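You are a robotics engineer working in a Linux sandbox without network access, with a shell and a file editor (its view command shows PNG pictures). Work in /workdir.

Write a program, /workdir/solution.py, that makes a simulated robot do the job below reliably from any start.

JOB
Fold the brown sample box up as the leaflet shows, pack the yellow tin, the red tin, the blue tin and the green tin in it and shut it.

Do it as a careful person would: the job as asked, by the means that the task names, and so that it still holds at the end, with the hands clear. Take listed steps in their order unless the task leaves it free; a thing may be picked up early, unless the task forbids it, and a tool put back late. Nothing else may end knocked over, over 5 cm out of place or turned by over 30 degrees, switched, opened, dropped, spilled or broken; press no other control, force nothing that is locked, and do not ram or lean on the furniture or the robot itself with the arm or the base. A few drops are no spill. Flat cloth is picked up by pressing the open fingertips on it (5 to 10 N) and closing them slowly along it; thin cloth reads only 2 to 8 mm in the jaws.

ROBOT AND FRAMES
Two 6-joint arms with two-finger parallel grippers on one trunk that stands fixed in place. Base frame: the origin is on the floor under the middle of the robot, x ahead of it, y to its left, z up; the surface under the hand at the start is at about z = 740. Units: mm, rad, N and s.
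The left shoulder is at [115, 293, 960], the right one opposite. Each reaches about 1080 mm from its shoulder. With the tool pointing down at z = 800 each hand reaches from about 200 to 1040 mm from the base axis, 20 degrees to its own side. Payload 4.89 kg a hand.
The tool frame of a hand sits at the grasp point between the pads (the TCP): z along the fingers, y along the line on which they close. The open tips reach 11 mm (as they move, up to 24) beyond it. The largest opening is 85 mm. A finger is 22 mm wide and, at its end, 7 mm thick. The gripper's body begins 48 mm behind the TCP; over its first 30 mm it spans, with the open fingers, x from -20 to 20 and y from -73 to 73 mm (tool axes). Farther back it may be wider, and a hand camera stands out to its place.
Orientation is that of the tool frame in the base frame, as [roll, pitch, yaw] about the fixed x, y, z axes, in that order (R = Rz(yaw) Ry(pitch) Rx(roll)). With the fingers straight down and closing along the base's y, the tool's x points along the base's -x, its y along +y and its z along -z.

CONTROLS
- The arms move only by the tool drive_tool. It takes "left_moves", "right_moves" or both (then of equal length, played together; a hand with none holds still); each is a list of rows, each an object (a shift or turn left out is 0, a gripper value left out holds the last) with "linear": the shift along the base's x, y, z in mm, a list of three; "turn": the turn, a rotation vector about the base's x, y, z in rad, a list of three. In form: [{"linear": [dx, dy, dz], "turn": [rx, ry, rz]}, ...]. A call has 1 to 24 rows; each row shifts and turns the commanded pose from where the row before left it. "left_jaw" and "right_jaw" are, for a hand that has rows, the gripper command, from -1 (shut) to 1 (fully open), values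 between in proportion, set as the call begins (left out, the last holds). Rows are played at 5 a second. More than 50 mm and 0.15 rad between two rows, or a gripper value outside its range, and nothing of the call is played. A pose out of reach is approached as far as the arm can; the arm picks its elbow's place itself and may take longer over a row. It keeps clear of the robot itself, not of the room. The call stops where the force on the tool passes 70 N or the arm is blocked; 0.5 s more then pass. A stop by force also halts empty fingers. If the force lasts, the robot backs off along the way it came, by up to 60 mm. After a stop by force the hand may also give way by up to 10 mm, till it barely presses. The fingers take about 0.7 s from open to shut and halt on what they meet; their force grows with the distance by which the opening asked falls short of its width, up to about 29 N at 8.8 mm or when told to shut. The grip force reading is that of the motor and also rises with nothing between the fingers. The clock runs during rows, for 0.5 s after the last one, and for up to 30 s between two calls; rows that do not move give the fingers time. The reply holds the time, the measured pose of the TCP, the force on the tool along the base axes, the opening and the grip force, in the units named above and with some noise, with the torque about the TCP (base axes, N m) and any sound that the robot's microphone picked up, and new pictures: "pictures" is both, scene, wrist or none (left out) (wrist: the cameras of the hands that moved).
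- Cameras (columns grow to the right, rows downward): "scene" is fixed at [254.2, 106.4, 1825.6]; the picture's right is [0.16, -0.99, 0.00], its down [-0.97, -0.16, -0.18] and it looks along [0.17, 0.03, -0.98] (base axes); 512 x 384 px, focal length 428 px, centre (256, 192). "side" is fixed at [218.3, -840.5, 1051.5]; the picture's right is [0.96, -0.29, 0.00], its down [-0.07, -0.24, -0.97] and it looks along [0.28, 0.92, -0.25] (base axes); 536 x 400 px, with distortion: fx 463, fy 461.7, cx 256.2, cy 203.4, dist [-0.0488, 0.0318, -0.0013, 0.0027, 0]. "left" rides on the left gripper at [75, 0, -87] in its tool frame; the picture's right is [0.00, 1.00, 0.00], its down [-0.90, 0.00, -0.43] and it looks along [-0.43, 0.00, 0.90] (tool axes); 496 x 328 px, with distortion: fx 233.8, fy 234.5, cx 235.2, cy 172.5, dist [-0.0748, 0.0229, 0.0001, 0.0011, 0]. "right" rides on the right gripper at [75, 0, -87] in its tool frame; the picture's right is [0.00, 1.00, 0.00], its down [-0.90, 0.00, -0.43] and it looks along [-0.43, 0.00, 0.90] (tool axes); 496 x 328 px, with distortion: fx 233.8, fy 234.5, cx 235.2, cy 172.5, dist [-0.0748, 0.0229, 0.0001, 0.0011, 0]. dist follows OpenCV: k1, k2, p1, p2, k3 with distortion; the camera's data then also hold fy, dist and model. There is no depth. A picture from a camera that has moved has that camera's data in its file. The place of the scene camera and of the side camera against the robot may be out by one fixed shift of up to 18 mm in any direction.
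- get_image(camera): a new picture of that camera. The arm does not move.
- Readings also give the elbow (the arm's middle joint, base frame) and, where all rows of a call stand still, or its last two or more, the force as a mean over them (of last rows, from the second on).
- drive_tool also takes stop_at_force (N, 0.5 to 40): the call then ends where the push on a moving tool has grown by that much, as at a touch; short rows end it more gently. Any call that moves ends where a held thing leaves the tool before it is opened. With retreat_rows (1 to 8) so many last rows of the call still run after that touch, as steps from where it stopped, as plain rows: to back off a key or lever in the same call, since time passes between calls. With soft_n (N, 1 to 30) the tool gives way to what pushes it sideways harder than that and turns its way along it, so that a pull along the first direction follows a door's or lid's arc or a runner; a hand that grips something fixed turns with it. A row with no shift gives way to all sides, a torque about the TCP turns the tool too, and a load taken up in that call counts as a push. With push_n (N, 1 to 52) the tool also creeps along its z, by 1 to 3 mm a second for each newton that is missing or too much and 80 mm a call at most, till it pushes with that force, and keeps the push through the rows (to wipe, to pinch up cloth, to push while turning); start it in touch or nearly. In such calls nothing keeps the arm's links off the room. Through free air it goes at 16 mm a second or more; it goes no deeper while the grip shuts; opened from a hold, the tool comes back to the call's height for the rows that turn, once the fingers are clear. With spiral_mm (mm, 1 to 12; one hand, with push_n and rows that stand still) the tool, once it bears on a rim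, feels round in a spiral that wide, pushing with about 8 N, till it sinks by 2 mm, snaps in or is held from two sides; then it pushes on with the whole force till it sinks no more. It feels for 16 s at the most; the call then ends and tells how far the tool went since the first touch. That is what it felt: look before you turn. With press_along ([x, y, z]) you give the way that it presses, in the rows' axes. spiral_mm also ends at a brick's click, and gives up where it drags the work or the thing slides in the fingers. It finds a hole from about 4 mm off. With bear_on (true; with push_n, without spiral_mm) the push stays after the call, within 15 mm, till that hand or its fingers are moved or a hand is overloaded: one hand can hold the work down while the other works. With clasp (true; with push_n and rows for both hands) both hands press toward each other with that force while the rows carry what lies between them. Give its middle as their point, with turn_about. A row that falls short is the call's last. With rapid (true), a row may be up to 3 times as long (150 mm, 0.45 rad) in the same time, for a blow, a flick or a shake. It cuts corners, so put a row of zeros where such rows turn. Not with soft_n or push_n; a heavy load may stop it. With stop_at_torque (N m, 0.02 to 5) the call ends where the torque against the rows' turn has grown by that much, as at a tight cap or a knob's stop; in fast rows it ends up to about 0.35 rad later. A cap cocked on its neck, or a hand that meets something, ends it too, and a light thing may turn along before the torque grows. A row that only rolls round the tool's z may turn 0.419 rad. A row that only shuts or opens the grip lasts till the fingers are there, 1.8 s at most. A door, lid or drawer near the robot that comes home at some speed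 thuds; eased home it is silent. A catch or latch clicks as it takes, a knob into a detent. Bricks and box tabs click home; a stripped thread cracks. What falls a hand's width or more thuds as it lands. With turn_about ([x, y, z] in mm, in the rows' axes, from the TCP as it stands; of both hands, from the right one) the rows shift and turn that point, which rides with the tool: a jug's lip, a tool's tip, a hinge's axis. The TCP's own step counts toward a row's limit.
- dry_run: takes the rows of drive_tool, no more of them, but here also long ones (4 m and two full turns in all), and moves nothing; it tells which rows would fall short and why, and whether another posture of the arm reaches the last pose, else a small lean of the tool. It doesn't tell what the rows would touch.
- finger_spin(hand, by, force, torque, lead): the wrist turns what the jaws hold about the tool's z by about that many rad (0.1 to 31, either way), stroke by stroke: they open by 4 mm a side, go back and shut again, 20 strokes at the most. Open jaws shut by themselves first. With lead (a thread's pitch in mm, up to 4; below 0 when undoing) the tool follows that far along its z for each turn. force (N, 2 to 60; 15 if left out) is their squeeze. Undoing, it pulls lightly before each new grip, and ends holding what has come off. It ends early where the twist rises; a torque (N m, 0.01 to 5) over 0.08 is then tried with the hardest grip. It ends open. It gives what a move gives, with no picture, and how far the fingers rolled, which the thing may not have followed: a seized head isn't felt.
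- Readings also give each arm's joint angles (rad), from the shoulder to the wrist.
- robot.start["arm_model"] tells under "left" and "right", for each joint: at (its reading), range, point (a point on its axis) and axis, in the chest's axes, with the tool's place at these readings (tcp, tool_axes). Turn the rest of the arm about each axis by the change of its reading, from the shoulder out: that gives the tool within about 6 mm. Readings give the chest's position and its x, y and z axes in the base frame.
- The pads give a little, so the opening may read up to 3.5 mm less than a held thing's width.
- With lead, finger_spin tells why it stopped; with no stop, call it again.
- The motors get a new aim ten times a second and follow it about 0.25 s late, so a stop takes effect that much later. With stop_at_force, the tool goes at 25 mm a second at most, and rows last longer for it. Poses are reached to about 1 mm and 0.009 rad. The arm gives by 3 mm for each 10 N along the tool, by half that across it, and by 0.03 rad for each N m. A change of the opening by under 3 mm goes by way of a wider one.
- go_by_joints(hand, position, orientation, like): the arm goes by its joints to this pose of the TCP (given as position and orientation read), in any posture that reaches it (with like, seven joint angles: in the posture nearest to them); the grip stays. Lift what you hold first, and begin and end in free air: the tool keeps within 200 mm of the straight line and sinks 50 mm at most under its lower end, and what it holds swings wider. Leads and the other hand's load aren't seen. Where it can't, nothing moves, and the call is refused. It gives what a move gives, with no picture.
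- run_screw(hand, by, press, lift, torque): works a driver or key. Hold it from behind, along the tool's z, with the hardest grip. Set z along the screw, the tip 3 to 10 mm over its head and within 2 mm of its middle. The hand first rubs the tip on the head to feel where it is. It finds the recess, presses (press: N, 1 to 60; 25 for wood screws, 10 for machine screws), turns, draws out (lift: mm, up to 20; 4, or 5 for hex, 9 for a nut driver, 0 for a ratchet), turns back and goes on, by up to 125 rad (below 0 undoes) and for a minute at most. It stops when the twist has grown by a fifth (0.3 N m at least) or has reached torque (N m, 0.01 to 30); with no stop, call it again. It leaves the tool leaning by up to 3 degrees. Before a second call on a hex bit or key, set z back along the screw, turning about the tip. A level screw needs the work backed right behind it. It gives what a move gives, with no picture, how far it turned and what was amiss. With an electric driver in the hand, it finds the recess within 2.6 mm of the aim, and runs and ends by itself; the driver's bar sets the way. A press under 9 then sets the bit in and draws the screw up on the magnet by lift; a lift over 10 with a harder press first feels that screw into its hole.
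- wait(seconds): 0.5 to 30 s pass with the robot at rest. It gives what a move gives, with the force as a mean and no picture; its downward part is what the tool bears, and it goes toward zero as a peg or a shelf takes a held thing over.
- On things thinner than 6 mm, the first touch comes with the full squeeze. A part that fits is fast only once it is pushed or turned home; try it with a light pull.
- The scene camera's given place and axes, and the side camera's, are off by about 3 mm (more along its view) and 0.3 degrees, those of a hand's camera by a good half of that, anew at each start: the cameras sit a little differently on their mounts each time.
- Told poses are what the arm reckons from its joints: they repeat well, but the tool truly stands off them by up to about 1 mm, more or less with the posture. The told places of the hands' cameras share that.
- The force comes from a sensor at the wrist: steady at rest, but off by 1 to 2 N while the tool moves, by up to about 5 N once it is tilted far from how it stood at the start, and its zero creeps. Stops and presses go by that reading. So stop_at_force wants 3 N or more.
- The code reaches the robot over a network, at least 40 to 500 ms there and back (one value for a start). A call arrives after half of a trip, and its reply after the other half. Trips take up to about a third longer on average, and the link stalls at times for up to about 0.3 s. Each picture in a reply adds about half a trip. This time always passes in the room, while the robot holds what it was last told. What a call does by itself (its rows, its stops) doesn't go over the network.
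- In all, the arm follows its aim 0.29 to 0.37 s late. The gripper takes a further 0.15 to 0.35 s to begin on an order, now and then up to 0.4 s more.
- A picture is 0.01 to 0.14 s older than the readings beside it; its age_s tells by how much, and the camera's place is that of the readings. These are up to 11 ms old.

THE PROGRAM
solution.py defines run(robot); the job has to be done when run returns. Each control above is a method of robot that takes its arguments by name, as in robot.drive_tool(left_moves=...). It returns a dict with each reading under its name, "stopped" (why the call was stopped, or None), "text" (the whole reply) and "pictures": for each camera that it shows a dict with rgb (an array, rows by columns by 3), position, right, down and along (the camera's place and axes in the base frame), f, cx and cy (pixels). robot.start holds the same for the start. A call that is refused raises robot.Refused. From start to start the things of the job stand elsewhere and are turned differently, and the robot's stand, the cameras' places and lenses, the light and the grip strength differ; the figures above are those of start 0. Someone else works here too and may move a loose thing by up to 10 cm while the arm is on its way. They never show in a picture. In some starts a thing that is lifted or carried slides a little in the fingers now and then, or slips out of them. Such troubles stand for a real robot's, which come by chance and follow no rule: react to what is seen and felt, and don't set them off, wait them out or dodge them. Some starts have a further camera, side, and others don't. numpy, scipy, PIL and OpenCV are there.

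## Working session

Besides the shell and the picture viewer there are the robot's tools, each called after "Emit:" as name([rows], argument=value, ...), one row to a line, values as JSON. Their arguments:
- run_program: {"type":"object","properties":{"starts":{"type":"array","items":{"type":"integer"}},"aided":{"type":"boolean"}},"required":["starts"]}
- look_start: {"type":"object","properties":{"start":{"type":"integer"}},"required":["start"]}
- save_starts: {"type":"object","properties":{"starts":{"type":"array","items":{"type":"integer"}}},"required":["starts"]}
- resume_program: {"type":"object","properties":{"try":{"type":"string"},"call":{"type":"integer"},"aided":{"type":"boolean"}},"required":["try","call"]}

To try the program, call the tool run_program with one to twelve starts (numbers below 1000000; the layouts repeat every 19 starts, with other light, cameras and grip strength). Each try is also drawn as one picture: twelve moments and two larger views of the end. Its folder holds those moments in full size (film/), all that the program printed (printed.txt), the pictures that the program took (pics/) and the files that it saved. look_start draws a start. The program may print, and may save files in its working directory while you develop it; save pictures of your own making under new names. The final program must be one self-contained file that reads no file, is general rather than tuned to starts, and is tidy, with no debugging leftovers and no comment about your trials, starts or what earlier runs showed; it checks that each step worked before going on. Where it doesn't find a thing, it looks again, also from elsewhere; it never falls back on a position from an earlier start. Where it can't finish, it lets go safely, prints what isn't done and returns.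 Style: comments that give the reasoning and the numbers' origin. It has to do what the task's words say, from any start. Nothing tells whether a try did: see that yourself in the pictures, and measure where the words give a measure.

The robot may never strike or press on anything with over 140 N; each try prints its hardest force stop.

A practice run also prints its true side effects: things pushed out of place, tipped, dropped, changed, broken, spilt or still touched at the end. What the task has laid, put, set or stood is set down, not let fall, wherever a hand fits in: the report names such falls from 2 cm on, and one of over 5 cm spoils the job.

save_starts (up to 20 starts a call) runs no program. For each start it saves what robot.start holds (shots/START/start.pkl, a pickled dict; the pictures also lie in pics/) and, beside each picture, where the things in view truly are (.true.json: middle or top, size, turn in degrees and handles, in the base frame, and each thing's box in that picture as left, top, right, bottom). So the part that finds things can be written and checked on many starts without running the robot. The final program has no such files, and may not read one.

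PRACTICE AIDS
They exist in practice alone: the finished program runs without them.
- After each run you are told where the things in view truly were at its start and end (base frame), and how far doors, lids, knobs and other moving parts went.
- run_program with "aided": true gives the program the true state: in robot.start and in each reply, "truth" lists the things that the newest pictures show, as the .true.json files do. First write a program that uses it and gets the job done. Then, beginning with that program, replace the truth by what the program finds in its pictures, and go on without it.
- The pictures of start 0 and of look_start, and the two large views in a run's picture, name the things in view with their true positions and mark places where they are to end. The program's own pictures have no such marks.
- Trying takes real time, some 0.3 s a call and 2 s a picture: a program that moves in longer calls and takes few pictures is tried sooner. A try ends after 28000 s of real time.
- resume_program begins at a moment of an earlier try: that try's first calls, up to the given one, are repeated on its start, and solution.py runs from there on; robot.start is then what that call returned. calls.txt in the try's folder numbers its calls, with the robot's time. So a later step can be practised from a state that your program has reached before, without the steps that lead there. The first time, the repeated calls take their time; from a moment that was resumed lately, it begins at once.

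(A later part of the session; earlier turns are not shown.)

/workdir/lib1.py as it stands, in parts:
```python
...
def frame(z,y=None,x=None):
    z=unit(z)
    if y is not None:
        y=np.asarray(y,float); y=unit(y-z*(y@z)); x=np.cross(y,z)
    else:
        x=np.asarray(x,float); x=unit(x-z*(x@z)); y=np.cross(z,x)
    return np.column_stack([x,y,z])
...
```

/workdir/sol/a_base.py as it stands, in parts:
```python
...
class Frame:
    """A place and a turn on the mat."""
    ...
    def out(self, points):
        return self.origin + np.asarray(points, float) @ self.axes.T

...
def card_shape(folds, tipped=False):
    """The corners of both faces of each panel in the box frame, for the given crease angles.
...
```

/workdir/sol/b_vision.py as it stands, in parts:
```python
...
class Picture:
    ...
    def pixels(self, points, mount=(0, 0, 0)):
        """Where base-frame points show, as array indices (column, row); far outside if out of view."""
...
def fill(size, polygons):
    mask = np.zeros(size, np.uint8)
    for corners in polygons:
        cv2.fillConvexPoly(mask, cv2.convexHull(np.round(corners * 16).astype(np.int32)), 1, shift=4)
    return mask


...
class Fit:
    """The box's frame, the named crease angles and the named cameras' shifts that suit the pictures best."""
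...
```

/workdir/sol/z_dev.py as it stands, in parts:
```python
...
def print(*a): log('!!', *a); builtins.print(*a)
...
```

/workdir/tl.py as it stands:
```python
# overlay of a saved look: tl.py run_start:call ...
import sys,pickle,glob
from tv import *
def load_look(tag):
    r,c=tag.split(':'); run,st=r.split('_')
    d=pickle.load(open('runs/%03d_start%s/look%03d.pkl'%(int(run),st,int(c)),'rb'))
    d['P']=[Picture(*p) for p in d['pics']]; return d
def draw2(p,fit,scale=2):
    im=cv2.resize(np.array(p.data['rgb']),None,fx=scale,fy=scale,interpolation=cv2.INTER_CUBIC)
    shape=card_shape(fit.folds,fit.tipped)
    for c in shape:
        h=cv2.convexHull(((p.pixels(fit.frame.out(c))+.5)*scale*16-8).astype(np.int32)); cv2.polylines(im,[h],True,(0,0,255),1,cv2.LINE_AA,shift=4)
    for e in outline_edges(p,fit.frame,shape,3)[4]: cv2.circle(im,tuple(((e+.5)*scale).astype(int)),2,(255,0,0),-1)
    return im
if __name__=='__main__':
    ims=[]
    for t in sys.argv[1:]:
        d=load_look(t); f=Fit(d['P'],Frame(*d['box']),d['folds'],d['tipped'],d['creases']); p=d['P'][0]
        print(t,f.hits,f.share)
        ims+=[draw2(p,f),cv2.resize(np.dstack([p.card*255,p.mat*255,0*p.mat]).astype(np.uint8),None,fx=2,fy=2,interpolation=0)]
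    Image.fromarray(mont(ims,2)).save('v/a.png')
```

View /workdir/v/a.png

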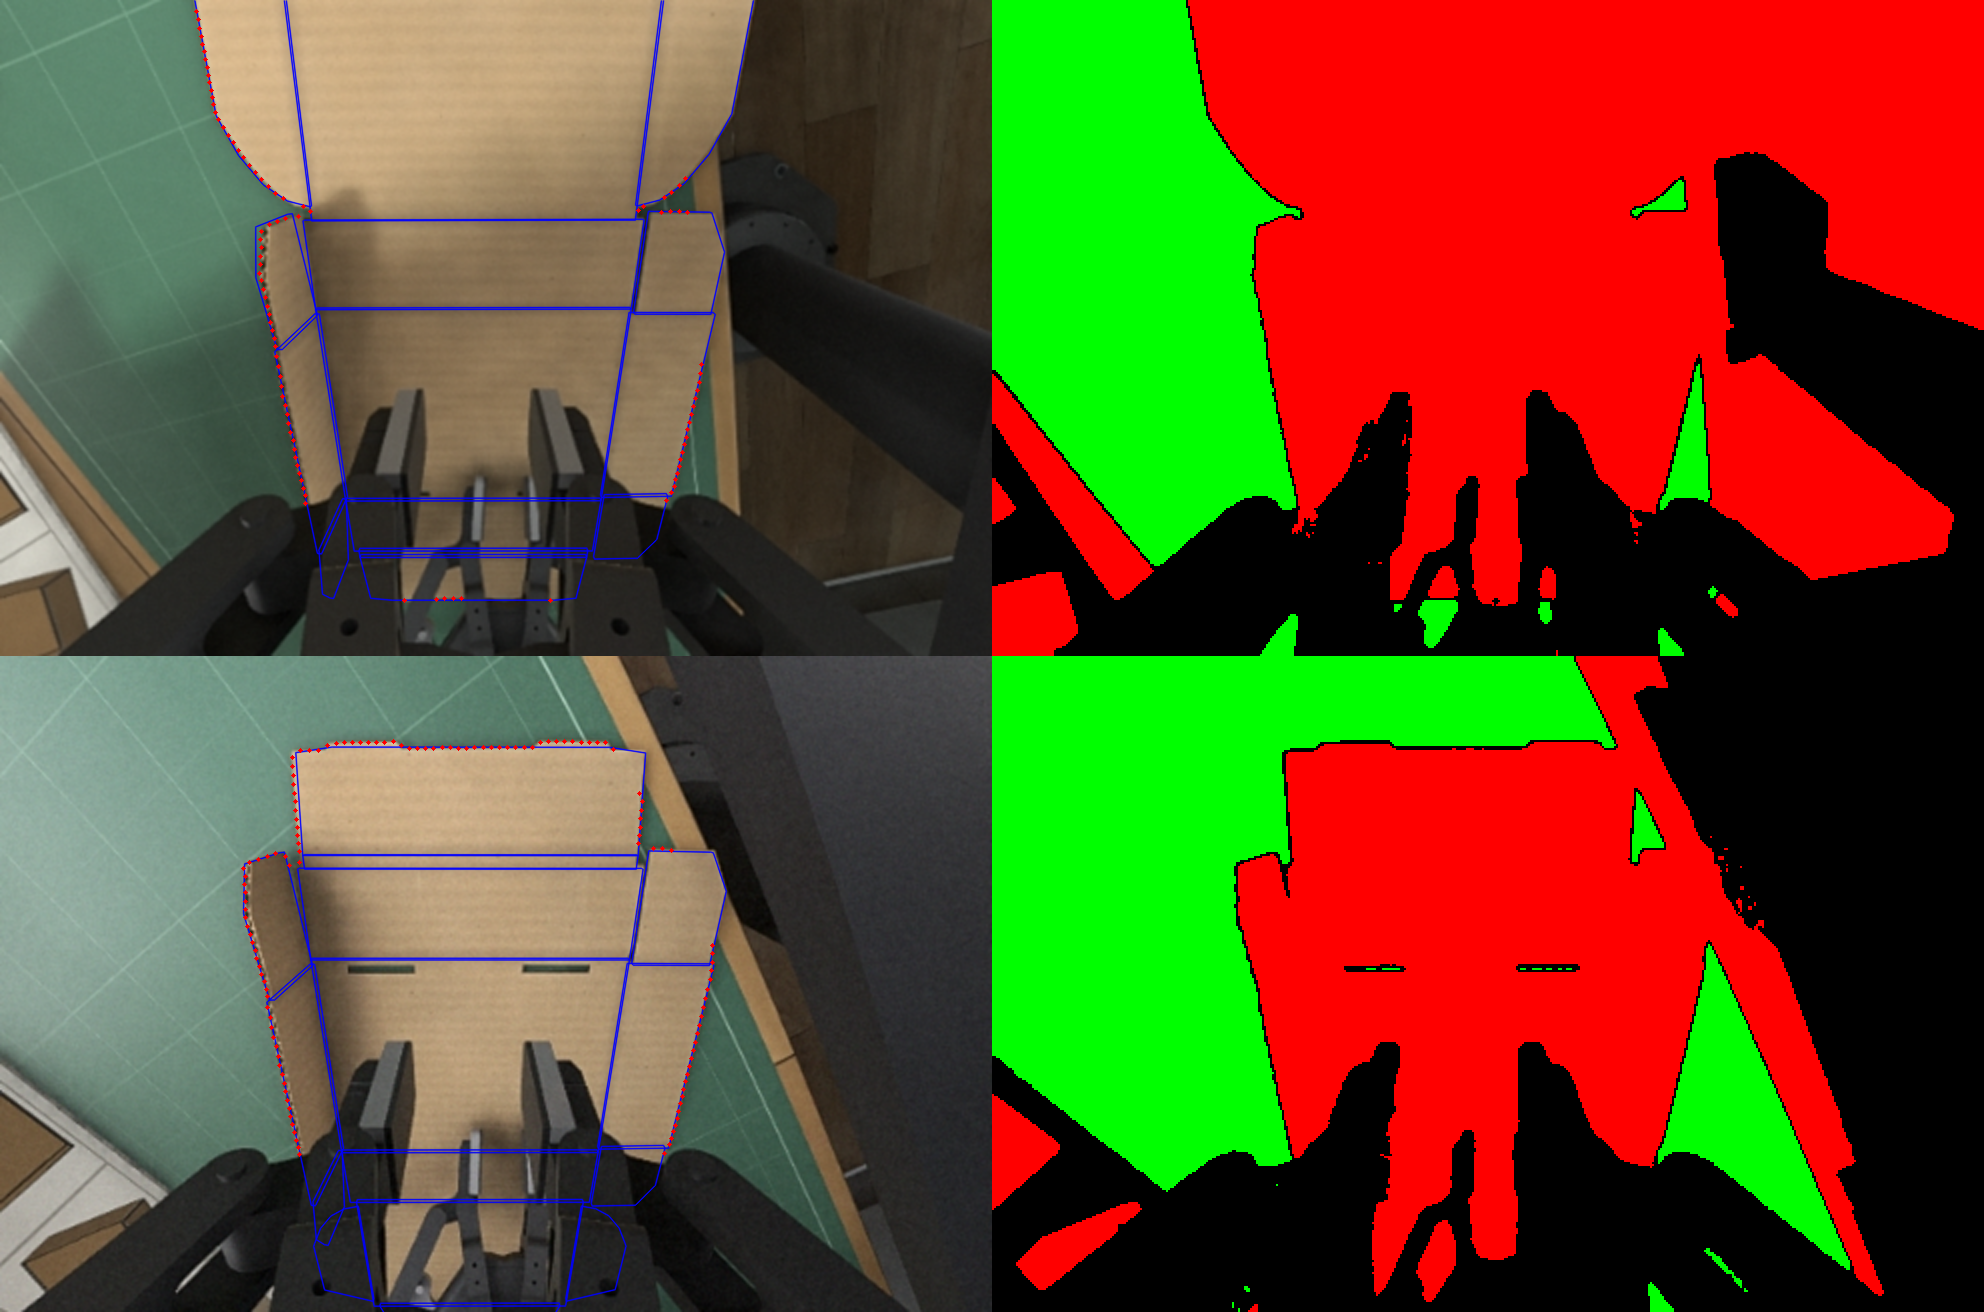

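```bash
cd /workdir && sed -i 's/ims+=\[draw2(p,f),cv2.resize.*$/ims+=[draw2(p,f,1.5)]/' tl.py && sed -i 's/def draw2(p,fit,scale=2)/def draw2(p,fit,scale=2.)/' tl.py && python tl.py 31_0:342 31_0:131 31_1:95 31_15:89; ls runs/031_start0/look* | wc -l; ./lg 31 0 | grep -E '^ L|==' | cut -c1-130 | tail -42
```

```text
31_0:342 89 0.5816993464052288
31_0:131 102 0.6938775510204082
31_1:95 99 0.6971830985915493
31_15:89 104 0.6933333333333334
40
 L #111 right (470.2 -100.8 -7.5) gap 0.6 n108 0.74 S+=84~0 | T err [0.7 0.9] -1 tilt 0; S+ 83 S- 84
== 4 fold the near front ear in (call 112, t 234)
 L #117 left (470.3 -101.9 -7.4) gap 1.2 n112 0.78 fe-=-1~1 | T err [-0.5 1.9] -1 tilt 0; S+ 83 S- 84
 L #121 left (470.2 -102.3 -7.5) gap 0.4 n109 0.76 fe-=-1~1 | T err [0.5 2.3] -1 tilt 0; S+ 83 S- 84
 L #131 left (470.3 -102.1 -7.2) gap 0.9 n102 0.69 BAD fe-=85~18 | T err [0.5 1.2] 0 tilt 0; S+ 83 S- 84 fe- 86
 L #134 left (470.5 -101.8 -7.1) gap 1.5 n233 0.85 fe-=87~17 | T err [0.3 1.9] 0 tilt 0; S+ 83 S- 84 fe- 86
== 5 fold the far front ear in (call 135, t 281)
 L #144 left (470.6 -101.6 -7.3) gap 0.6 n116 0.78 fe+=90~17 | T err [0.1 1.7] 0 tilt 0; S+ 84 S- 84 fe+ 86 fe- 86
== 6 fold the front wall up (call 145, t 303)
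 L #162 left (471.0 -101.3 -7.4) gap 0.7 n142 0.99 FW=44~0 | T err [-0.1 1.3] 0 tilt 0; S+ 83 S- 84 fe- 89 FW 44 WT 9 IW 8
== 7 roll the inner wall over (call 163, t 341)
 L #179 left (471.6 -100.4 -7.2) gap 1.5 n124 0.99 | T err [-0.7 0.4] 0 tilt 0; S+ 89 S- 89 fe+ 90 FW 90 WT 81 IW 98
== 8 make room for the back (call 180, t 378)
 L #184 left (470.2 -100.0 -7.1) gap 1.7 n154 0.94 | T err [0.7 0.1] 0 tilt 0; S+ 89 S- 89 fe+ 90 fe- 90 FW 90 WT 81 IW 98
 L #191 left (455.2 -99.5 5.6) gap 2.2 n160 0.94 | T err [0.7 -0.6] -1 tilt 0; S+ 89 S- 89 fe+ 90 fe- 90 FW 90 WT 81 IW 98
== 9 fold the far back ear in (call 192, t 398)
 L #195 left (456.0 -99.4 5.8) gap 1.2 n154 0.85 | T err [-0.1 -0.6] -1 tilt 0; S+ 89 S- 89 fe+ 90 fe- 90 FW 90 WT 81 IW 98
 L #199 right (456.5 -100.7 5.5) gap 2.0 n145 0.90 be+=-1~1 | T err [-0.4 0.7] 0 tilt 0; S+ 89 S- 89 fe+ 90 fe- 90 FW 90 WT 82 IW 
 L #208 right (456.3 -100.3 5.6) gap 0.5 n145 0.87 be+=83~17 | T err [0.7 0.2] 0 tilt 0; S+ 90 S- 89 fe+ 90 fe- 90 FW 90 WT 82 IW 
== 10 fold the near back ear in (call 211, t 434)
 L #214 left (456.0 -99.4 5.6) gap 1.2 n109 0.92 | T err [1 0.3] 0 tilt 0; S+ 90 S- 89 fe+ 90 fe- 90 FW 90 WT 81 IW 98 be+ 86
 L #218 right (456.0 -100.3 5.8) gap 1.5 n154 0.97 be-=-1~0 | T err [1.1 1.2] 0 tilt 0; S+ 90 S- 89 fe+ 90 fe- 90 FW 90 WT 82 IW 9
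 L #228 right (455.9 -100.1 5.7) gap 0.6 n165 0.99 be-=88~17 | T err [0.1 0.1] 0 tilt 0; S+ 90 S- 89 fe+ 90 fe- 90 FW 90 WT 82 IW 
== 11 fold the back wall up (call 231, t 477)
 L #234 right (455.0 -98.8 5.9) gap 2.0 n169 0.95 | T err [1 -0.3] 0 tilt 0; S+ 90 S- 89 fe+ 90 fe- 90 FW 90 WT 81 IW 98 be+ 86 be
 L #243 right (456.4 -98.4 5.7) gap 1.8 n93 0.99 tipped BW=36~20 | T err [0.1 0.6] 0 tilt 39; S+ 90 S- 89 be+ 89 be- 89 BW 39
== 12 fold the near wing in (call 244, t 506)
 L #248 left (456.3 -100.3 6.1) gap 2.9 n113 0.79 tipped w-=5~3 | T err [0.4 2.6] -0 tilt 39; fe- 90 FW 90 WT 82 IW 98 be+ 89 BW 3
 L #252 left (456.6 -100.2 5.9) gap 0.8 n107 0.76 tipped w-=3~2 | T err [0.1 2.5] 0 tilt 39; FW 90 WT 82 IW 98 be+ 89 be- 89 BW 39
 L #269 left (456.5 -101.3 6.1) gap 1.7 n107 0.80 tipped w-=97~1 | T err [1.2 3.5] -0 tilt 39; FW 90 WT 82 IW 98 be+ 89 be- 89 BW 
== 13 fold the far wing in (call 270, t 558)
 L #277 right (458.3 -98.4 5.5) gap 5.1 n88 0.98 tipped w+=-0~1 | T err [-1.8 0.9] 1 tilt 39; S+ 90 S- 89 WT 82 be+ 89 be- 89 BW 3
 L #281 right (458.2 -98.4 5.5) gap 0.1 n89 0.98 tipped w+=-1~1 | T err [-0.8 0.7] 1 tilt 39; S+ 90 S- 89 WT 82 be+ 89 be- 89 BW 3
 L #298 right (457.4 -98.9 5.6) gap 1.4 n91 0.99 tipped w+=99~1 | T err [-0 0.2] 0 tilt 39; S+ 90 S- 89 WT 82 be+ 89 be- 89 BW 39 
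== 14 fold the flap in (call 299, t 624)
 L #315 right (457.7 -100.1 5.7) gap 1.5 n80 1.00 tipped Fl=59~1 | T err [-0.1 1.4] 0 tilt 39; S+ 90 S- 89 WT 82 be+ 89 be- 89 BW 
== 15 set the tray down (call 316, t 652)
 L #322 left (457.0 -99.9 5.9) gap 1.2 n126 0.95 tipped BW=38~0 | T err [0.5 1.2] 0 tilt 39; S+ 90 S- 89 fe+ 90 fe- 90 FW 90 WT 82
 L #328 left (457.1 -98.6 6.4) gap 2.4 n113 0.96 BW=93~20 | T err [0 0.6] -0 tilt 0; S+ 90 S- 89 fe+ 90 fe- 90 FW 90 WT 82 IW 97 L
== 16 pack the yellow tin (call 329, t 682)
 L #342 left (457.3 -99.2 6.5) gap 1.0 n89 0.58 BAD | T err [-0.2 1.2] -1 tilt 0; S+ 90 S- 89 FW 90 WT 82 IW 97 be- 89 Lid -1 w+ 9
 L #345 left (457.3 -99.1 6.5) gap 0.8 n167 0.61 BAD | T err [-0.1 1.1] -0 tilt 0; WT 82 be+ 89 be- 89 BW 37 Lid -1 w+ 98 w- 98 Fl
```

View /workdir/v/a.png

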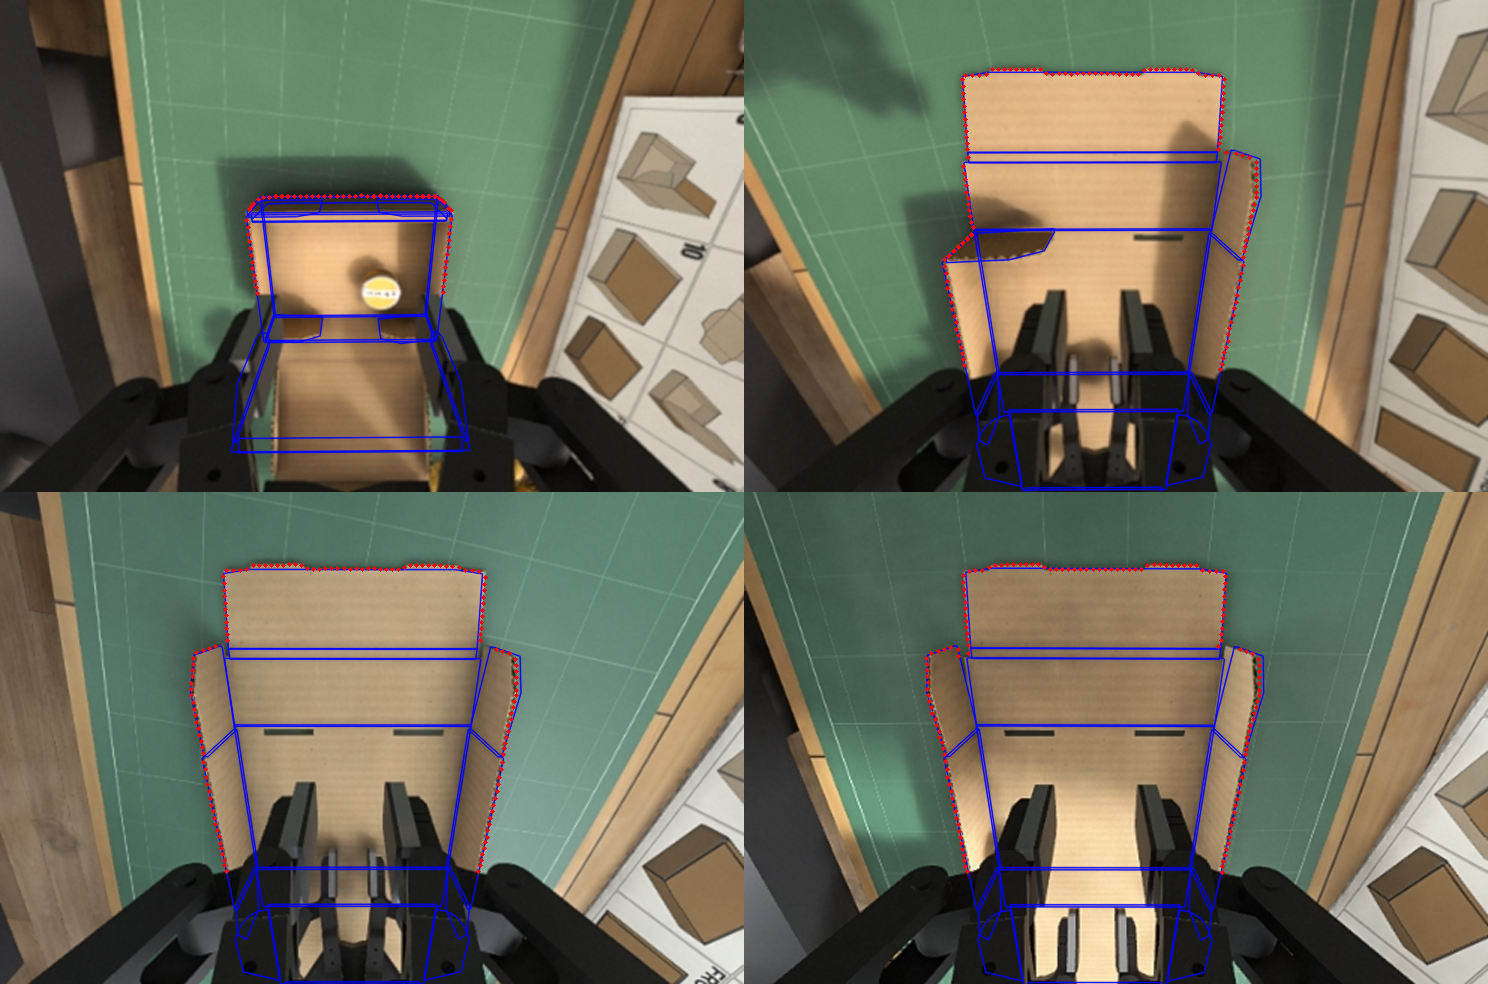

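```bash
cd /workdir && cat > tl2.py <<'E'
from tl import *
np.set_printoptions(linewidth=250)
SH={('side',1):'left side',('side',-1):'right side',('front ear',1):'left front ear',('front ear',-1):'right front ear',('back ear',1):'left back ear',('back ear',-1):'right back ear',('wing',1):'left lid wing',('wing',-1):'right lid wing','flap':'lid flap'}
for f in sorted(glob.glob('runs/031_start0/look*.pkl')):
    c=int(f[-7:-4]); d=load_look('31_0:%d'%c)
    if not d['creases'] or len(d['P'])>1: continue
    fit=Fit(d['P'],Frame(*d['box']),d['folds'],d['tipped'])
    for n in d['creases']:
        t=d['T'].get(SH.get(n,n),{}).get('now')
        A=np.arange(0,121,10); v=[]
        for a in A:
            shape=card_shape({**d['folds'],n:a},d['tipped']); v.append(sum(p.likeness[fill(p.mat.shape,[p.pixels(fit.frame.out(c)) for c in shape])>0].sum() for p in d['P']))
        v=np.array(v); print(c,n,'exp %.0f true %s'%(d['folds'][n],t),(v-v.max()).astype(int))
E
python tl2.py; python tl.py 31_0:328 31_0:322 31_0:243 31_0:269
```

```text
23 ('side', -1) exp 0 true 0.0 [    0  -309  -634  -767  -761  -604  -430 -1036 -2021 -3282 -4810 -6461 -6742]
27 ('side', -1) exp -0 true 0.1 [    0  -377  -733  -888  -876  -687  -469  -927 -1753 -2976 -4537 -6170 -6431]
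42 ('side', -1) exp 84 true 83.8 [-1811 -2303 -2607 -2700 -2620 -2327 -1766  -973     0   -49 -1262 -2488 -2554]
50 ('side', 1) exp 0 true 0.1 [    0  -293  -518  -554  -441  -214  -159  -892 -1845 -3062 -4369 -5646 -5671]
54 ('side', 1) exp 0 true 0.1 [    0  -291  -502  -539  -441  -213  -132  -868 -1835 -3055 -4371 -5623 -5647]
71 ('side', 1) exp -0 true 16.7 [ -487   -89     0   -44   -20  -151  -692 -1463 -2498 -3719 -4955 -6170 -6204]
75 ('side', 1) exp 16 true 16.7 [ -554  -116    -2   -18     0  -165  -698 -1464 -2524 -3705 -4955 -6173 -6217]
91 ('side', 1) exp 17 true 18.0 [ -562  -116     0   -16   -13  -200  -751 -1522 -2564 -3762 -5002 -6204 -6239]
95 ('side', 1) exp 18 true 18.0 [ -592  -153   -10     0   -11  -216  -751 -1525 -2547 -3737 -4977 -6174 -6207]
111 ('side', 1) exp 84 true 83.4 [-1729 -2114 -2352 -2400 -2312 -2025 -1524  -819     0    -3 -1144 -2253 -2310]
117 ('front ear', -1) exp -6 true -0.5 [    0  -485  -902 -1170 -1312 -1404 -1403 -1419 -1418 -1418 -1418 -1419 -1423]
121 ('front ear', -1) exp -1 true -0.5 [    0  -453  -898 -1158 -1307 -1395 -1397 -1399 -1401 -1401 -1404 -1404 -1404]
131 ('front ear', -1) exp 86 true 86.5 [-1313  -839  -414  -181   -67     0     0     0     0     0     0     0     0]
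144 ('front ear', 1) exp 86 true 86.5 [-1305  -810  -427  -208   -97    -4    -7    -9     0     0     0     0     0]
162 front wall exp 44 true 43.7 [-9220 -8846 -7420 -4608     0 -1746 -5995 -8038 -7842 -7687 -7538 -7314 -7130]
199 ('back ear', 1) exp -6 true -0.5 [   0 -373 -690 -856 -940 -964 -968 -971 -973 -973 -973 -973 -973]
208 ('back ear', 1) exp 86 true 85.7 [-942 -543 -239  -82  -10    0    0    0    0    0    0    0    0]
218 ('back ear', -1) exp -6 true -0.5 [    0  -403  -720  -885  -981 -1007 -1003  -997 -1003 -1005 -1009 -1013 -1014]
228 ('back ear', -1) exp 86 true 86.2 [-984 -586 -263 -100  -18    0   -2   -1    0    0    0    0    0]
243 back wall exp 36 true 38.9 [  -21   -16   -11    -7    -5    -2    -2    -2    -2     0   -83   -25 -1654]
248 ('wing', -1) exp 0 true 0.4 [    0   -26   -82  -140  -182  -296  -450  -626  -842 -1066 -1326 -1529 -1537]
252 ('wing', -1) exp 5 true 0.4 [    0   -29   -83  -122  -180  -282  -442  -626  -828 -1045 -1313 -1524 -1531]
269 ('wing', -1) exp 97 true 97.8 [-1143 -1223 -1263 -1267 -1198 -1087  -909  -671  -393   -70     0  -191  -189]
277 ('wing', 1) exp 0 true 0.2 [    0  -110  -217  -287  -328  -315  -414  -566  -778 -1058 -1394 -1675 -1675]
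281 ('wing', 1) exp -0 true 0.2 [    0  -123  -229  -300  -318  -317  -412  -567  -776 -1050 -1398 -1667 -1668]
298 ('wing', 1) exp 97 true 97.8 [-1387 -1510 -1575 -1563 -1513 -1399 -1213  -962  -654  -294     0  -305  -305]
315 flap exp 60 true 58.2 [-3174 -3001 -2657 -2174 -1552  -785     0  -748  -748  -748  -748  -766  -803]
322 back wall exp 36 true 38.8 [ -4135  -3232  -2141   -740      0  -2489  -6613 -16326 -25454 -28108 -27792 -26958 -25848]
328 back wall exp 38 true 38.8 [ -465   -80   -47   -47   -47   -47   -47   -47   -47     0   -68 -3795 -8188]
31_0:328 113 0.9741379310344828
31_0:322 126 0.9473684210526315
31_0:243 93 0.9893617021276596
31_0:269 107 0.7985074626865671
```

View /workdir/v/a.png

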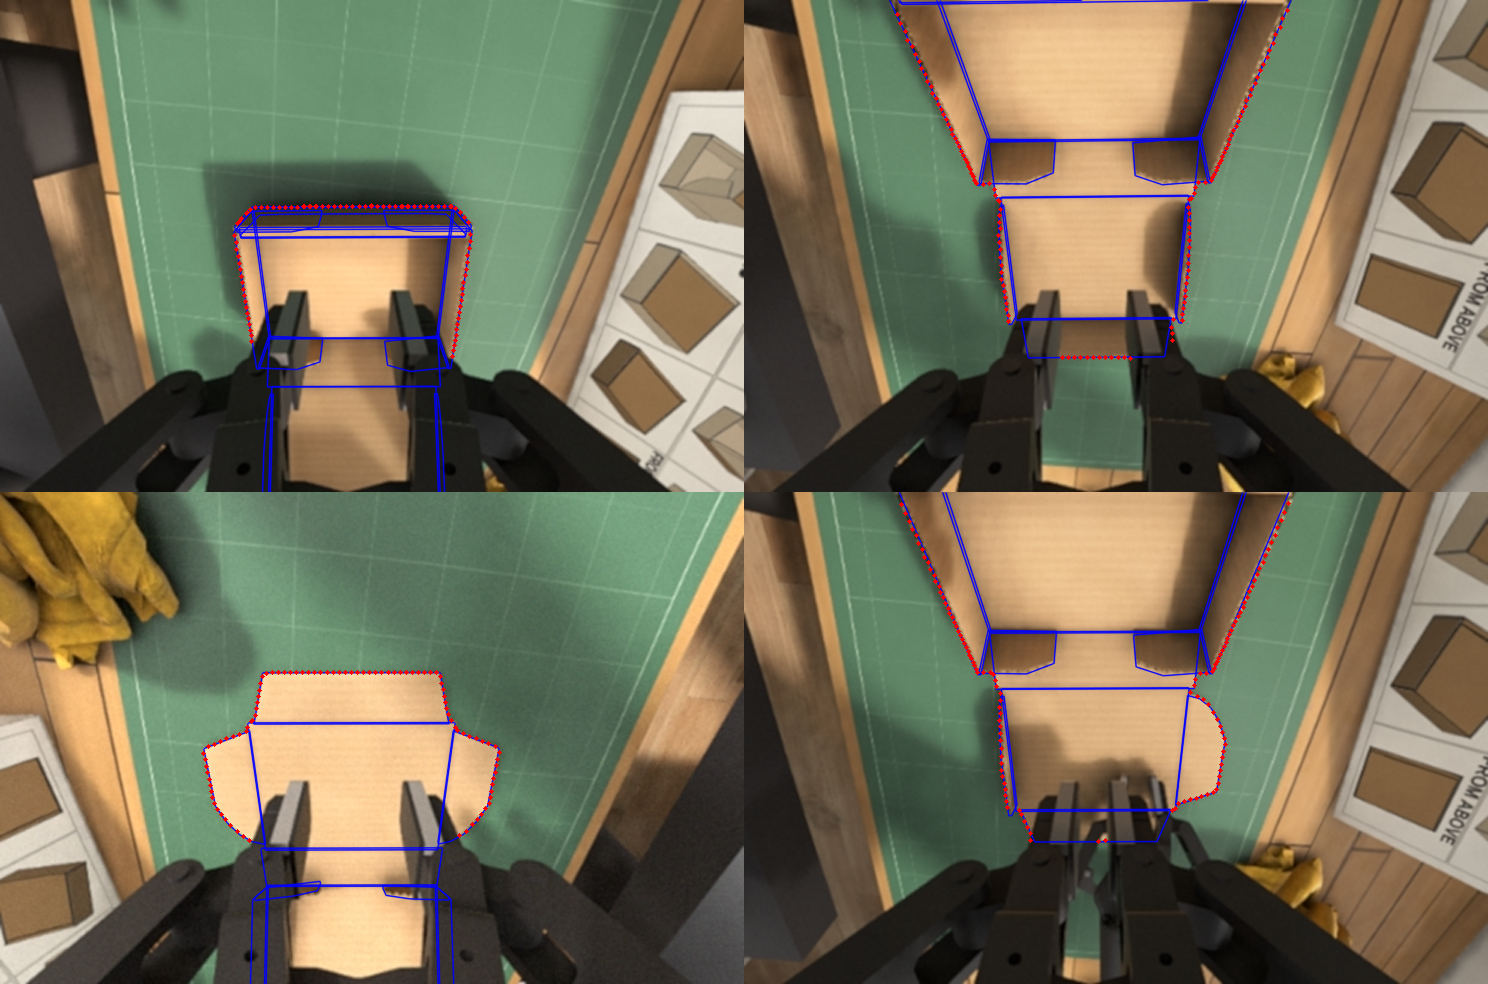

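```bash
cd /workdir && ./lg 31 0 7 7 | cut -c1-170; ./lg 31 1 7 7 | head -24| cut -c1-170;  ./lg 31 15 7 7 | head -20| cut -c1-170; grep -n "def roll\|def latch\|def squeeze" -A28 st.py | head -90
```

```text
== 7 roll the inner wall over (call 163, t 341)
#164 t346 travel:518/roll_inner_wall |l [0.6 170.7 120.3] F[1 -1 -1] w60.2 o[-1 -1 30] 
#165 t347 roll_inner_wall:925/_run_code |l [-0.1 174.5 76.1] F[2 0 -1] w60.2 o[-2 -2 31] 
#166 t352 roll_inner_wall:926/_run_code |l [-0 60.5 54.7] F[3 3 1] w60.5 o[-1 -1 30] 
#167 t354 roll_inner_wall:927/_run_code |l [0.1 59.4 49.5] F[2 -1 5] w47.4 o[-1 -1 30] 
#168 t356 roll_inner_wall:928/_run_code |l [0.6 55.1 43.3] F[0 2 12] w35.5 o[0 -1 30] 
#169 t358 roll_inner_wall:929/_run_code |l [0.3 53.6 24] F[1 2 5] w35.2 o[0 -2 30] 
#170 t360 roll_inner_wall:930/_run_code |l [0.5 58.3 17.5] F[-1 2 6] w25.9 o[-1 -2 30] 
#171 t363 roll_inner_wall:937/_run_code |l [0.2 67 18.1] F[0 3 2] w9.3 o[-1 -1 30] 
#172 t366 open:487/roll_inner_wall |l [-0.2 67 19.1] F[0 0 0] w30.4 o[-1 -1 30] 
#173 t367 roll_inner_wall:943/_run_code |l [-0.6 65.5 64.4] F[0 0 0] w30.4 o[-1 -2 28] 
#174 t371 roll_inner_wall:944/_run_code |l [-0.4 66 61.8] F[0 0 0] w10.2 o[0 -2 28] 
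#175 t373 touch:524/roll_inner_wall |l [-0.6 65.5 52.9] F[0 0 0] w10.2 o[0 -2 28] touch heard: click, click
#176 t375 roll_inner_wall:946/_run_code |l [-0 64.6 52.5] F[-3 1 16] w10.2 o[0 -1 27] 
#177 t376 roll_inner_wall:947/_run_code |l [-0.1 65.5 76.2] F[-1 -1 0] w10.2 o[0 -1 26] 
#178 t378 travel:518/view |l [-0.6 85.5 129.8] F[-1 0 -1] w10.2 o[-1 2 30] 
 L #179 left (471.6 -100.4 -7.2) gap 1.5 n124 0.99 | T err [-0.7 0.4] 0 tilt 0; S+ 89 S- 89 fe+ 90 FW 90 WT 81 IW 98
 T #180 err [-0.7 0.4] 0 tilt 0; S+ 89 S- 89 fe+ 90 FW 90 WT 81 IW 98
== 7 roll the inner wall over (call 143, t 327)
#144 t332 travel:518/roll_inner_wall |l [0.1 170.1 120.5] F[-2 0 -2] w60.1 o[0 0 27] 
#145 t334 roll_inner_wall:925/_run_code |l [-0.1 175.5 76.2] F[-3 -1 -4] w60.1 o[-1 -1 27] 
#146 t339 roll_inner_wall:926/_run_code |l [-0.4 60.7 55.3] F[-2 2 -2] w60.5 o[0 0 27] 
#147 t342 roll_inner_wall:927/_run_code |l [-0.6 59.4 49] F[-1 0 2] w46.8 o[0 0 27] 
#148 t344 roll_inner_wall:928/_run_code |l [-0.3 54.7 44.1] F[-1 3 9] w35.6 o[-1 -1 30] 
#149 t346 roll_inner_wall:929/_run_code |l [-0.5 54.5 32.4] F[-3 10 21] w37.5 o[0 -2 29] 
#150 t349 roll_inner_wall:930/_run_code |l [-1.1 59 15.5] F[1 4 2] w23.9 o[0 -2 26] 
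#151 t352 roll_inner_wall:937/_run_code |l [-0.8 66.1 15.7] F[-3 -1 -6] w9.3 o[-1 -1 29] 
#152 t355 open:487/roll_inner_wall |l [-1 66.2 16.8] F[1 -2 1] w30.1 o[0 -1 27] 
#153 t357 roll_inner_wall:943/_run_code |l [-1 65.6 63] F[0 0 -1] w30.1 o[0 -1 27] 
#154 t360 roll_inner_wall:944/_run_code |l [-0.5 64.9 62.7] F[0 0 2] w9.9 o[-9 3 27] left-tool 
#155 t362 roll_inner_wall:944/_run_code |l [0.2 66.1 61.5] F[-1 0 0] w9.9 o[-8 3 26] 
#156 t364 touch:524/roll_inner_wall |l [0.4 65.8 53.8] F[1 -1 1] w9.9 o[-7 3 26] touch 
#157 t366 roll_inner_wall:946/_run_code |l [0.1 66.1 49.3] F[0 0 5] w9.9 o[-8 2 29] 
#158 t367 roll_inner_wall:947/_run_code |l [0.1 66.5 76.3] F[1 0 0] w9.9 o[-7 2 29] 
#159 t369 travel:518/view |l [-0.3 85 130.3] F[1 1 0] w9.9 o[-8 2 29] 
 L #160 left (499.6 -226.8 -2.0) gap 63.2 n110 0.76 | T err [5.5 -30] 0 tilt 0; S+ 84 S- 83 fe+ 91 fe- 92 WT 30 IW 68
!! Trying to roll the inner wall over: the tabs have not clicked into their slots
#161 t371 let_go:763/_run_code |l [-14.1 52.2 130.2] F[0 1 0] w9.9 o[-7 0 29] 
#162 t373 lift_off:538/let_go |r [12.3 -68.7 15.6] F[0 0 0] w23.9 left-tool 
#163 t374 lift_off:538/let_go |r [12.7 -68.9 34.1] F[0 0 -1] w25.1 
#164 t376 let_go:763/_run_code |r [12.5 -68.8 80.4] F[0 0 -1] w25.1 
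#165 t379 stand_by:751/let_go |l [-38.1 248.5 149.2] F[0 0 0] w9.9 |r [-20.5 -250.8 150.1] F[0 1 -2] w25.1 
== 7 roll the inner wall over (call 136, t 281)
#137 t286 travel:518/roll_inner_wall |l [-0.4 169.9 119.2] F[-1 -2 0] w59.9 o[-1 -1 33] 
#138 t287 roll_inner_wall:925/_run_code |l [0.5 175 76.6] F[-1 -4 -1] w59.9 o[-2 -2 34] 
#139 t292 roll_inner_wall:926/_run_code |l [-0.4 60.4 55.1] F[0 -1 1] w60.5 o[-1 -2 33] 
#140 t294 roll_inner_wall:927/_run_code |l [0.2 59 49.1] F[-1 -3 5] w46.8 o[-1 -2 33] 
#141 t296 roll_inner_wall:928/_run_code |l [0.2 53.9 43.5] F[-2 0 10] w35.3 o[-1 -1 33] 
#142 t299 roll_inner_wall:929/_run_code |l [0.9 53.5 26.8] F[0 6 10] w36.0 o[-2 -2 34] 
#143 t300 roll_inner_wall:930/_run_code |l [0.3 58.4 18.3] F[2 1 -1] w23.2 o[-2 -1 33] left-tool 
#144 t302 roll_inner_wall:930/_run_code |l [0.5 58 17.8] F[1 1 5] w23.6 o[-2 -1 33] 
#145 t304 roll_inner_wall:937/_run_code |l [0.3 64.9 16] F[2 -4 -5] w9.2 o[1 0 30] 
#146 t307 open:487/roll_inner_wall |l [0.1 64.9 17.3] F[1 -2 2] w30.1 o[-1 0 33] 
#147 t308 roll_inner_wall:943/_run_code |l [0.6 65.1 65] F[0 -1 -1] w30.1 o[-1 -1 33] 
#148 t311 roll_inner_wall:944/_run_code |l [0.6 65.5 63.4] F[1 -1 0] w7.9 o[-11 1 30] left-tool 
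#149 t312 roll_inner_wall:944/_run_code |l [-0.2 65.6 62.4] F[0 -1 0] w10.1 o[-11 2 32] 
#150 t315 touch:524/roll_inner_wall |l [-0.6 65.7 53.3] F[0 0 0] w10.1 o[-10 2 32] touch 
#151 t317 roll_inner_wall:946/_run_code |l [-0.2 65.8 46.2] F[1 0 1] w10.1 o[-9 2 33] 
#152 t318 roll_inner_wall:947/_run_code |l [-0.3 65.8 75.4] F[0 0 -1] w10.1 o[-9 2 32] 
#153 t320 travel:518/view |l [0.7 84.7 130.1] F[0 0 -1] w10.1 o[-8 2 33] 
 L #154 left (422.4 -52.9 -11.5) gap 59.6 n100 0.71 | T err [-4.6 -29.6] -0 tilt 0; S+ 83 S- 84 fe+ 91 fe- 91 WT 34 IW 64 be- -5
!! Trying to roll the inner wall over: the tabs have not clicked into their slots
74:def roll(A):
75-    def T(y,z,a,w): return A.tcp(F,[0,y,z],RX(-a)@DOWN,w,(0,w/2,0))
76-    A.play({F:[T(190,100,35,60),T(190,50,60,60)]},w={F:60})
77-    A.play({F:[T(165,14,60,60),T(120,14,60,60),T(85,26,60,60),T(70,33,60,60)]},step=8,hold=2,tag='roll in'); A.look('side')
78-    A.play({F:[T(70,33,58,46)]},step=8)
79-    A.play({F:[T(70,33,58,46),T(70,33,52,46),T(70,33,46,34)]},w={F:46},hold=2,tag='w46'); A.look('side')
80-    A.play({F:[T(70,32,a,34) for a in (44,37,30,23)]},w={F:34},step=6,hold=2,tag='roll 2'); A.look('side')
81-    A.play({F:[T(70,30,a,34) for a in (15,7,0)]+[T(70,22,0,34)]},step=6,hold=2,tag='roll down'); A.look('side')
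82-    A.play({F:[T(70,20,0,26),T(70,15,0,24)]},w={F:24},hold=3,tag='w'); A.look('side')
83-    A.go(F,[0,65.5,13],DOWN,w=0,hold=6,tag='squeeze'); A.look('side')
84-    A.by(F,[0,0,-5],step=3,hold=2,tag='down'); A.look('side')
85-    A.go(F,w=30,hold=4,tag='open'); A.look('side')
86-def pinch_fw(A,h,x,R=DOWN):
87-    A.go(h,[x,65.5,75],R,w=30); A.go(h,[x,65.5,16],R,step=25); A.go(h,w=0,hold=4,tag='pinch fw')
88-def let_go(A,h,up=62):
89-    A.go(h,w=30,hold=3); A.by(h,[0,0,up],step=30)
90-def back_ears(A):
91-    pinch_fw(A,F,-48); unhold(A,B,70)
92-    ear(A,B,1,-1,90,r=47)
93-    let_go(A,F); pinch_fw(A,F,48)
94-    ear(A,B,-1,-1,-90,r=47)
95-    let_go(A,F); A.go(F,[0,260,160])
96-def tip_tray(A,O=None,ang=0):
97-    pinch_fw(A,B,0)
98-    def P(a): return (np.array([0,-69,1.3])+RX(a)@[0,134.5,14.7],RX(a)@DOWN)
99-    A.path(B,[P(a) for a in range(5,46,5)],hold=2,tag='tip 45'); print('   M',A.last[B+'_moment']); A.look('side')
100-    A.path(B,[P(a) for a in range(51,94,6)],hold=10,tag='tip 93'); print('   M',A.last[B+'_moment']); A.look('side')
101-    A.path(B,[P(a) for a in range(84,-1,-7)],hold=1,tag='back'); A.look('side')
102-    if O is not None:
```

```bash
cd /workdir && ./lg 31 0 3 3 | grep -E "pry|!!" | cut -c1-130; for s in 0 1 2 15 17; do echo "-- $s"; ./lg 31 $s | grep -E "pry:(57|58|59)" | grep -v "z 4\|touch" | awk '{print}' | cut -d' ' -f1,3-12 | head -60 | grep -E "pry:(57[5-9]|58[0-9])" | cut -c1-80 | head -0; done; grep -n "round_crease(u, a)" solution.py
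```

```text
#56 t121 pry:566/fold_side |r [154.2 24.8 4] F[1 0 -1] w30.4 o[-4 0 29] 
#57 t123 pry:568/fold_side |r [153.9 25.2 0.4] F[0 0 1] w30.4 o[-3 0 29] touch 
#58 t124 pry:573/fold_side |r [154.1 25.5 0.9] F[0 -1 0] w30.4 o[-3 0 29] 
#59 t126 pry:576/fold_side |r [145.7 24.7 1.6] F[8 -1 0] w30.1 o[-4 1 30] 
#60 t128 pry:584/fold_side |r [141.1 25 21.5] F[8 -1 -1] w30.4 o[-4 1 30] 
#61 t130 pry:588/fold_side |r [120.1 24.4 40.8] F[0 0 0] w30.4 o[-3 0 29] 
#62 t133 pry:592/fold_side |r [152.2 24.7 3.2] F[0 0 0] w30.4 o[-3 1 29] 
!! Trying to fold the second side up: the edge slipped off the fingers
#77 t160 pry:566/fold_side |r [153.7 24.8 4.2] F[0 0 0] w30.4 o[-3 -1 29] 
#78 t162 pry:568/fold_side |r [153.5 25.2 0.5] F[0 0 0] w30.4 o[-3 -1 28] touch 
#79 t163 pry:573/fold_side |r [153.9 24.4 1.1] F[0 0 0] w30.4 o[-3 0 28] 
#80 t166 pry:576/fold_side |r [144 24.9 1.4] F[3 0 1] w30.4 o[-3 0 28] 
#81 t167 pry:581/fold_side |r [143.7 24.9 2.5] F[9 -1 2] w30.4 o[-4 0 28] 
#82 t169 pry:584/fold_side |r [135.9 24.9 20.3] F[2 1 -1] w30.1 o[-4 0 29] 
#83 t171 pry:592/fold_side |r [149.7 25.2 3.1] F[0 0 0] w30.4 o[-4 -1 28] 
!! Trying to fold the second side up: the edge slipped off the fingers
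#97 t198 pry:566/fold_side |r [153.4 24.9 4.3] F[0 0 0] w30.4 o[-3 0 30] 
#98 t201 pry:568/fold_side |r [153 25.5 0.6] F[0 1 0] w30.4 o[-3 1 30] touch 
#99 t202 pry:573/fold_side |r [153.1 25.5 0.7] F[0 1 0] w30.4 o[-3 1 30] 
#100 t204 pry:576/fold_side |r [143.9 25 0.8] F[3 1 2] w30.4 o[-3 0 30] 
#101 t205 pry:581/fold_side |r [143.2 25 2.7] F[8 -1 2] w30.4 o[-4 1 30] 
#102 t207 pry:584/fold_side |r [136.4 24.3 20.1] F[3 0 -2] w30.4 o[-3 0 30] 
#103 t209 pry:588/fold_side |r [119.8 24.7 38.3] F[4 -1 -1] w30.1 o[-3 1 30] 
#104 t211 pry:592/fold_side |r [149.9 24.3 3] F[0 0 1] w30.4 o[-4 1 30] 
-- 0
-- 1
-- 2
-- 15
-- 17
584:        hand.move([self.round_crease(u, a) for a in (2, 6, 12, 20, 28)], rest=2)
588:            hand.move([self.round_crease(u, a) for a in np.linspace(36, angle, 4)], rest=2)
```

```bash
cd /workdir && for s in 0 1 2 15 17; do echo "-- $s"; ./lg 31 $s | grep -E "pry:(576|581|584|588)" | sed -E 's/ t[0-9]+ pry//; s/ w[0-9.]+ o.*//; s/\/(fold_|raise_)/ /' | awk '/:576/{printf "\n"} {$1="";printf "%s",$0}' | sed -E 's/:5[0-9]+ [a-z_]+ //2g' | cut -c1-220; echo; done
```

```text
-- 0

 side |l [-144.7 -25.6 0.9] F[-9 2 2] side |l [-140.3 -24.8 19.8] F[-10 1 0] side |l [-121.5 -25 42.1] F[-8 2 7]
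 side |r [145.7 24.7 1.6] F[8 -1 0] side |r [141.1 25 21.5] F[8 -1 -1] side |r [120.1 24.4 40.8] F[0 0 0]
 side |r [144 24.9 1.4] F[3 0 1] side |r [143.7 24.9 2.5] F[9 -1 2] side |r [135.9 24.9 20.3] F[2 1 -1]
 side |r [143.9 25 0.8] F[3 1 2] side |r [143.2 25 2.7] F[8 -1 2] side |r [136.4 24.3 20.1] F[3 0 -2] side |r [119.8 24.7 38.3] F[4 -1 -1]
 front_wall |l [-0.1 181.9 1.1] F[0 11 0] front_wall |l [0.1 178.4 22.3] F[-1 13 2] front_wall |l [-0 166.6 37.8] F[-1 11 5]
 wing |l [-132.3 -183.2 1] F[-8 0 0] wing |l [-132.4 -183.2 1] F[-8 0 1] wing |l [-132.2 -183.2 1] F[-10 0 2] wing |l [-129.6 -183.2 15.8] F[-13 0 0] wing |l [-113.8 -183.2 35.5] F[-9 2 8]
 wing |r [133.5 -183 2] F[11 1 0] wing |r [129.4 -183 18.2] F[10 1 0] wing |r [114.3 -182.8 35.2] F[6 0 5]
 flap |r [0.3 -295.5 0.8] F[0 -7 -1] flap |r [0.3 -295.5 0.8] F[0 -10 1] flap |r [0 -291.8 17.2] F[1 -10 0] flap |r [0.3 -276.9 34.8] F[-3 -9 7]

-- 1

 side |l [-143.7 -24.9 0.5] F[-5 1 1] side |l [-143.4 -25 0.5] F[-10 2 3] side |l [-138.9 -25.1 18.9] F[-10 1 0] side |l [-120.5 -25.2 41.3] F[-10 2 9]
 side |r [146.3 24.4 1.4] F[11 0 -1] side |r [141.3 24.1 22.3] F[9 -1 -1] side |r [122.6 24.3 42.4] F[6 -2 3]
 front_wall |l [0.5 181.2 0.5] F[-1 9 1] front_wall |l [0.7 177.5 21.8] F[0 12 1] front_wall |l [0.7 165.6 37] F[-1 10 5]

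-- 2

 side |r [-145.7 -25.4 1] F[-7 1 0] side |r [-145.6 -25.4 1.1] F[-10 2 0] side |r [-140.9 -25.6 22.3] F[-11 2 1] side |r [-122.7 -25.8 42.4] F[-8 1 4]

-- 15

 side |r [144.9 25.2 0.5] F[8 0 -1] side |r [144.8 25.1 0.6] F[11 -1 -1] side |r [140.3 25.2 21.5] F[8 1 -2] side |r [122.4 25.1 42] F[8 1 3]
 side |l [-146.3 -25.3 0.6] F[-9 0 1] side |l [-141.3 -25.3 20.9] F[-9 0 -1] side |l [-121.7 -25.7 42.7] F[-7 1 5]
 front_wall |l [0 180.1 0.1] F[1 6 0] front_wall |l [0 179.9 0.2] F[0 9 2] front_wall |l [0.2 176.2 21.1] F[0 12 2] front_wall |l [0.2 165.2 36] F[-1 12 6]

-- 17

 side |r [145.9 25.6 1.2] F[7 0 0] side |r [146 25.3 2.2] F[10 2 -1] side |r [140.9 25.5 22.4] F[10 1 0] side |r [122.3 25.4 42.8] F[7 -1 5]
```

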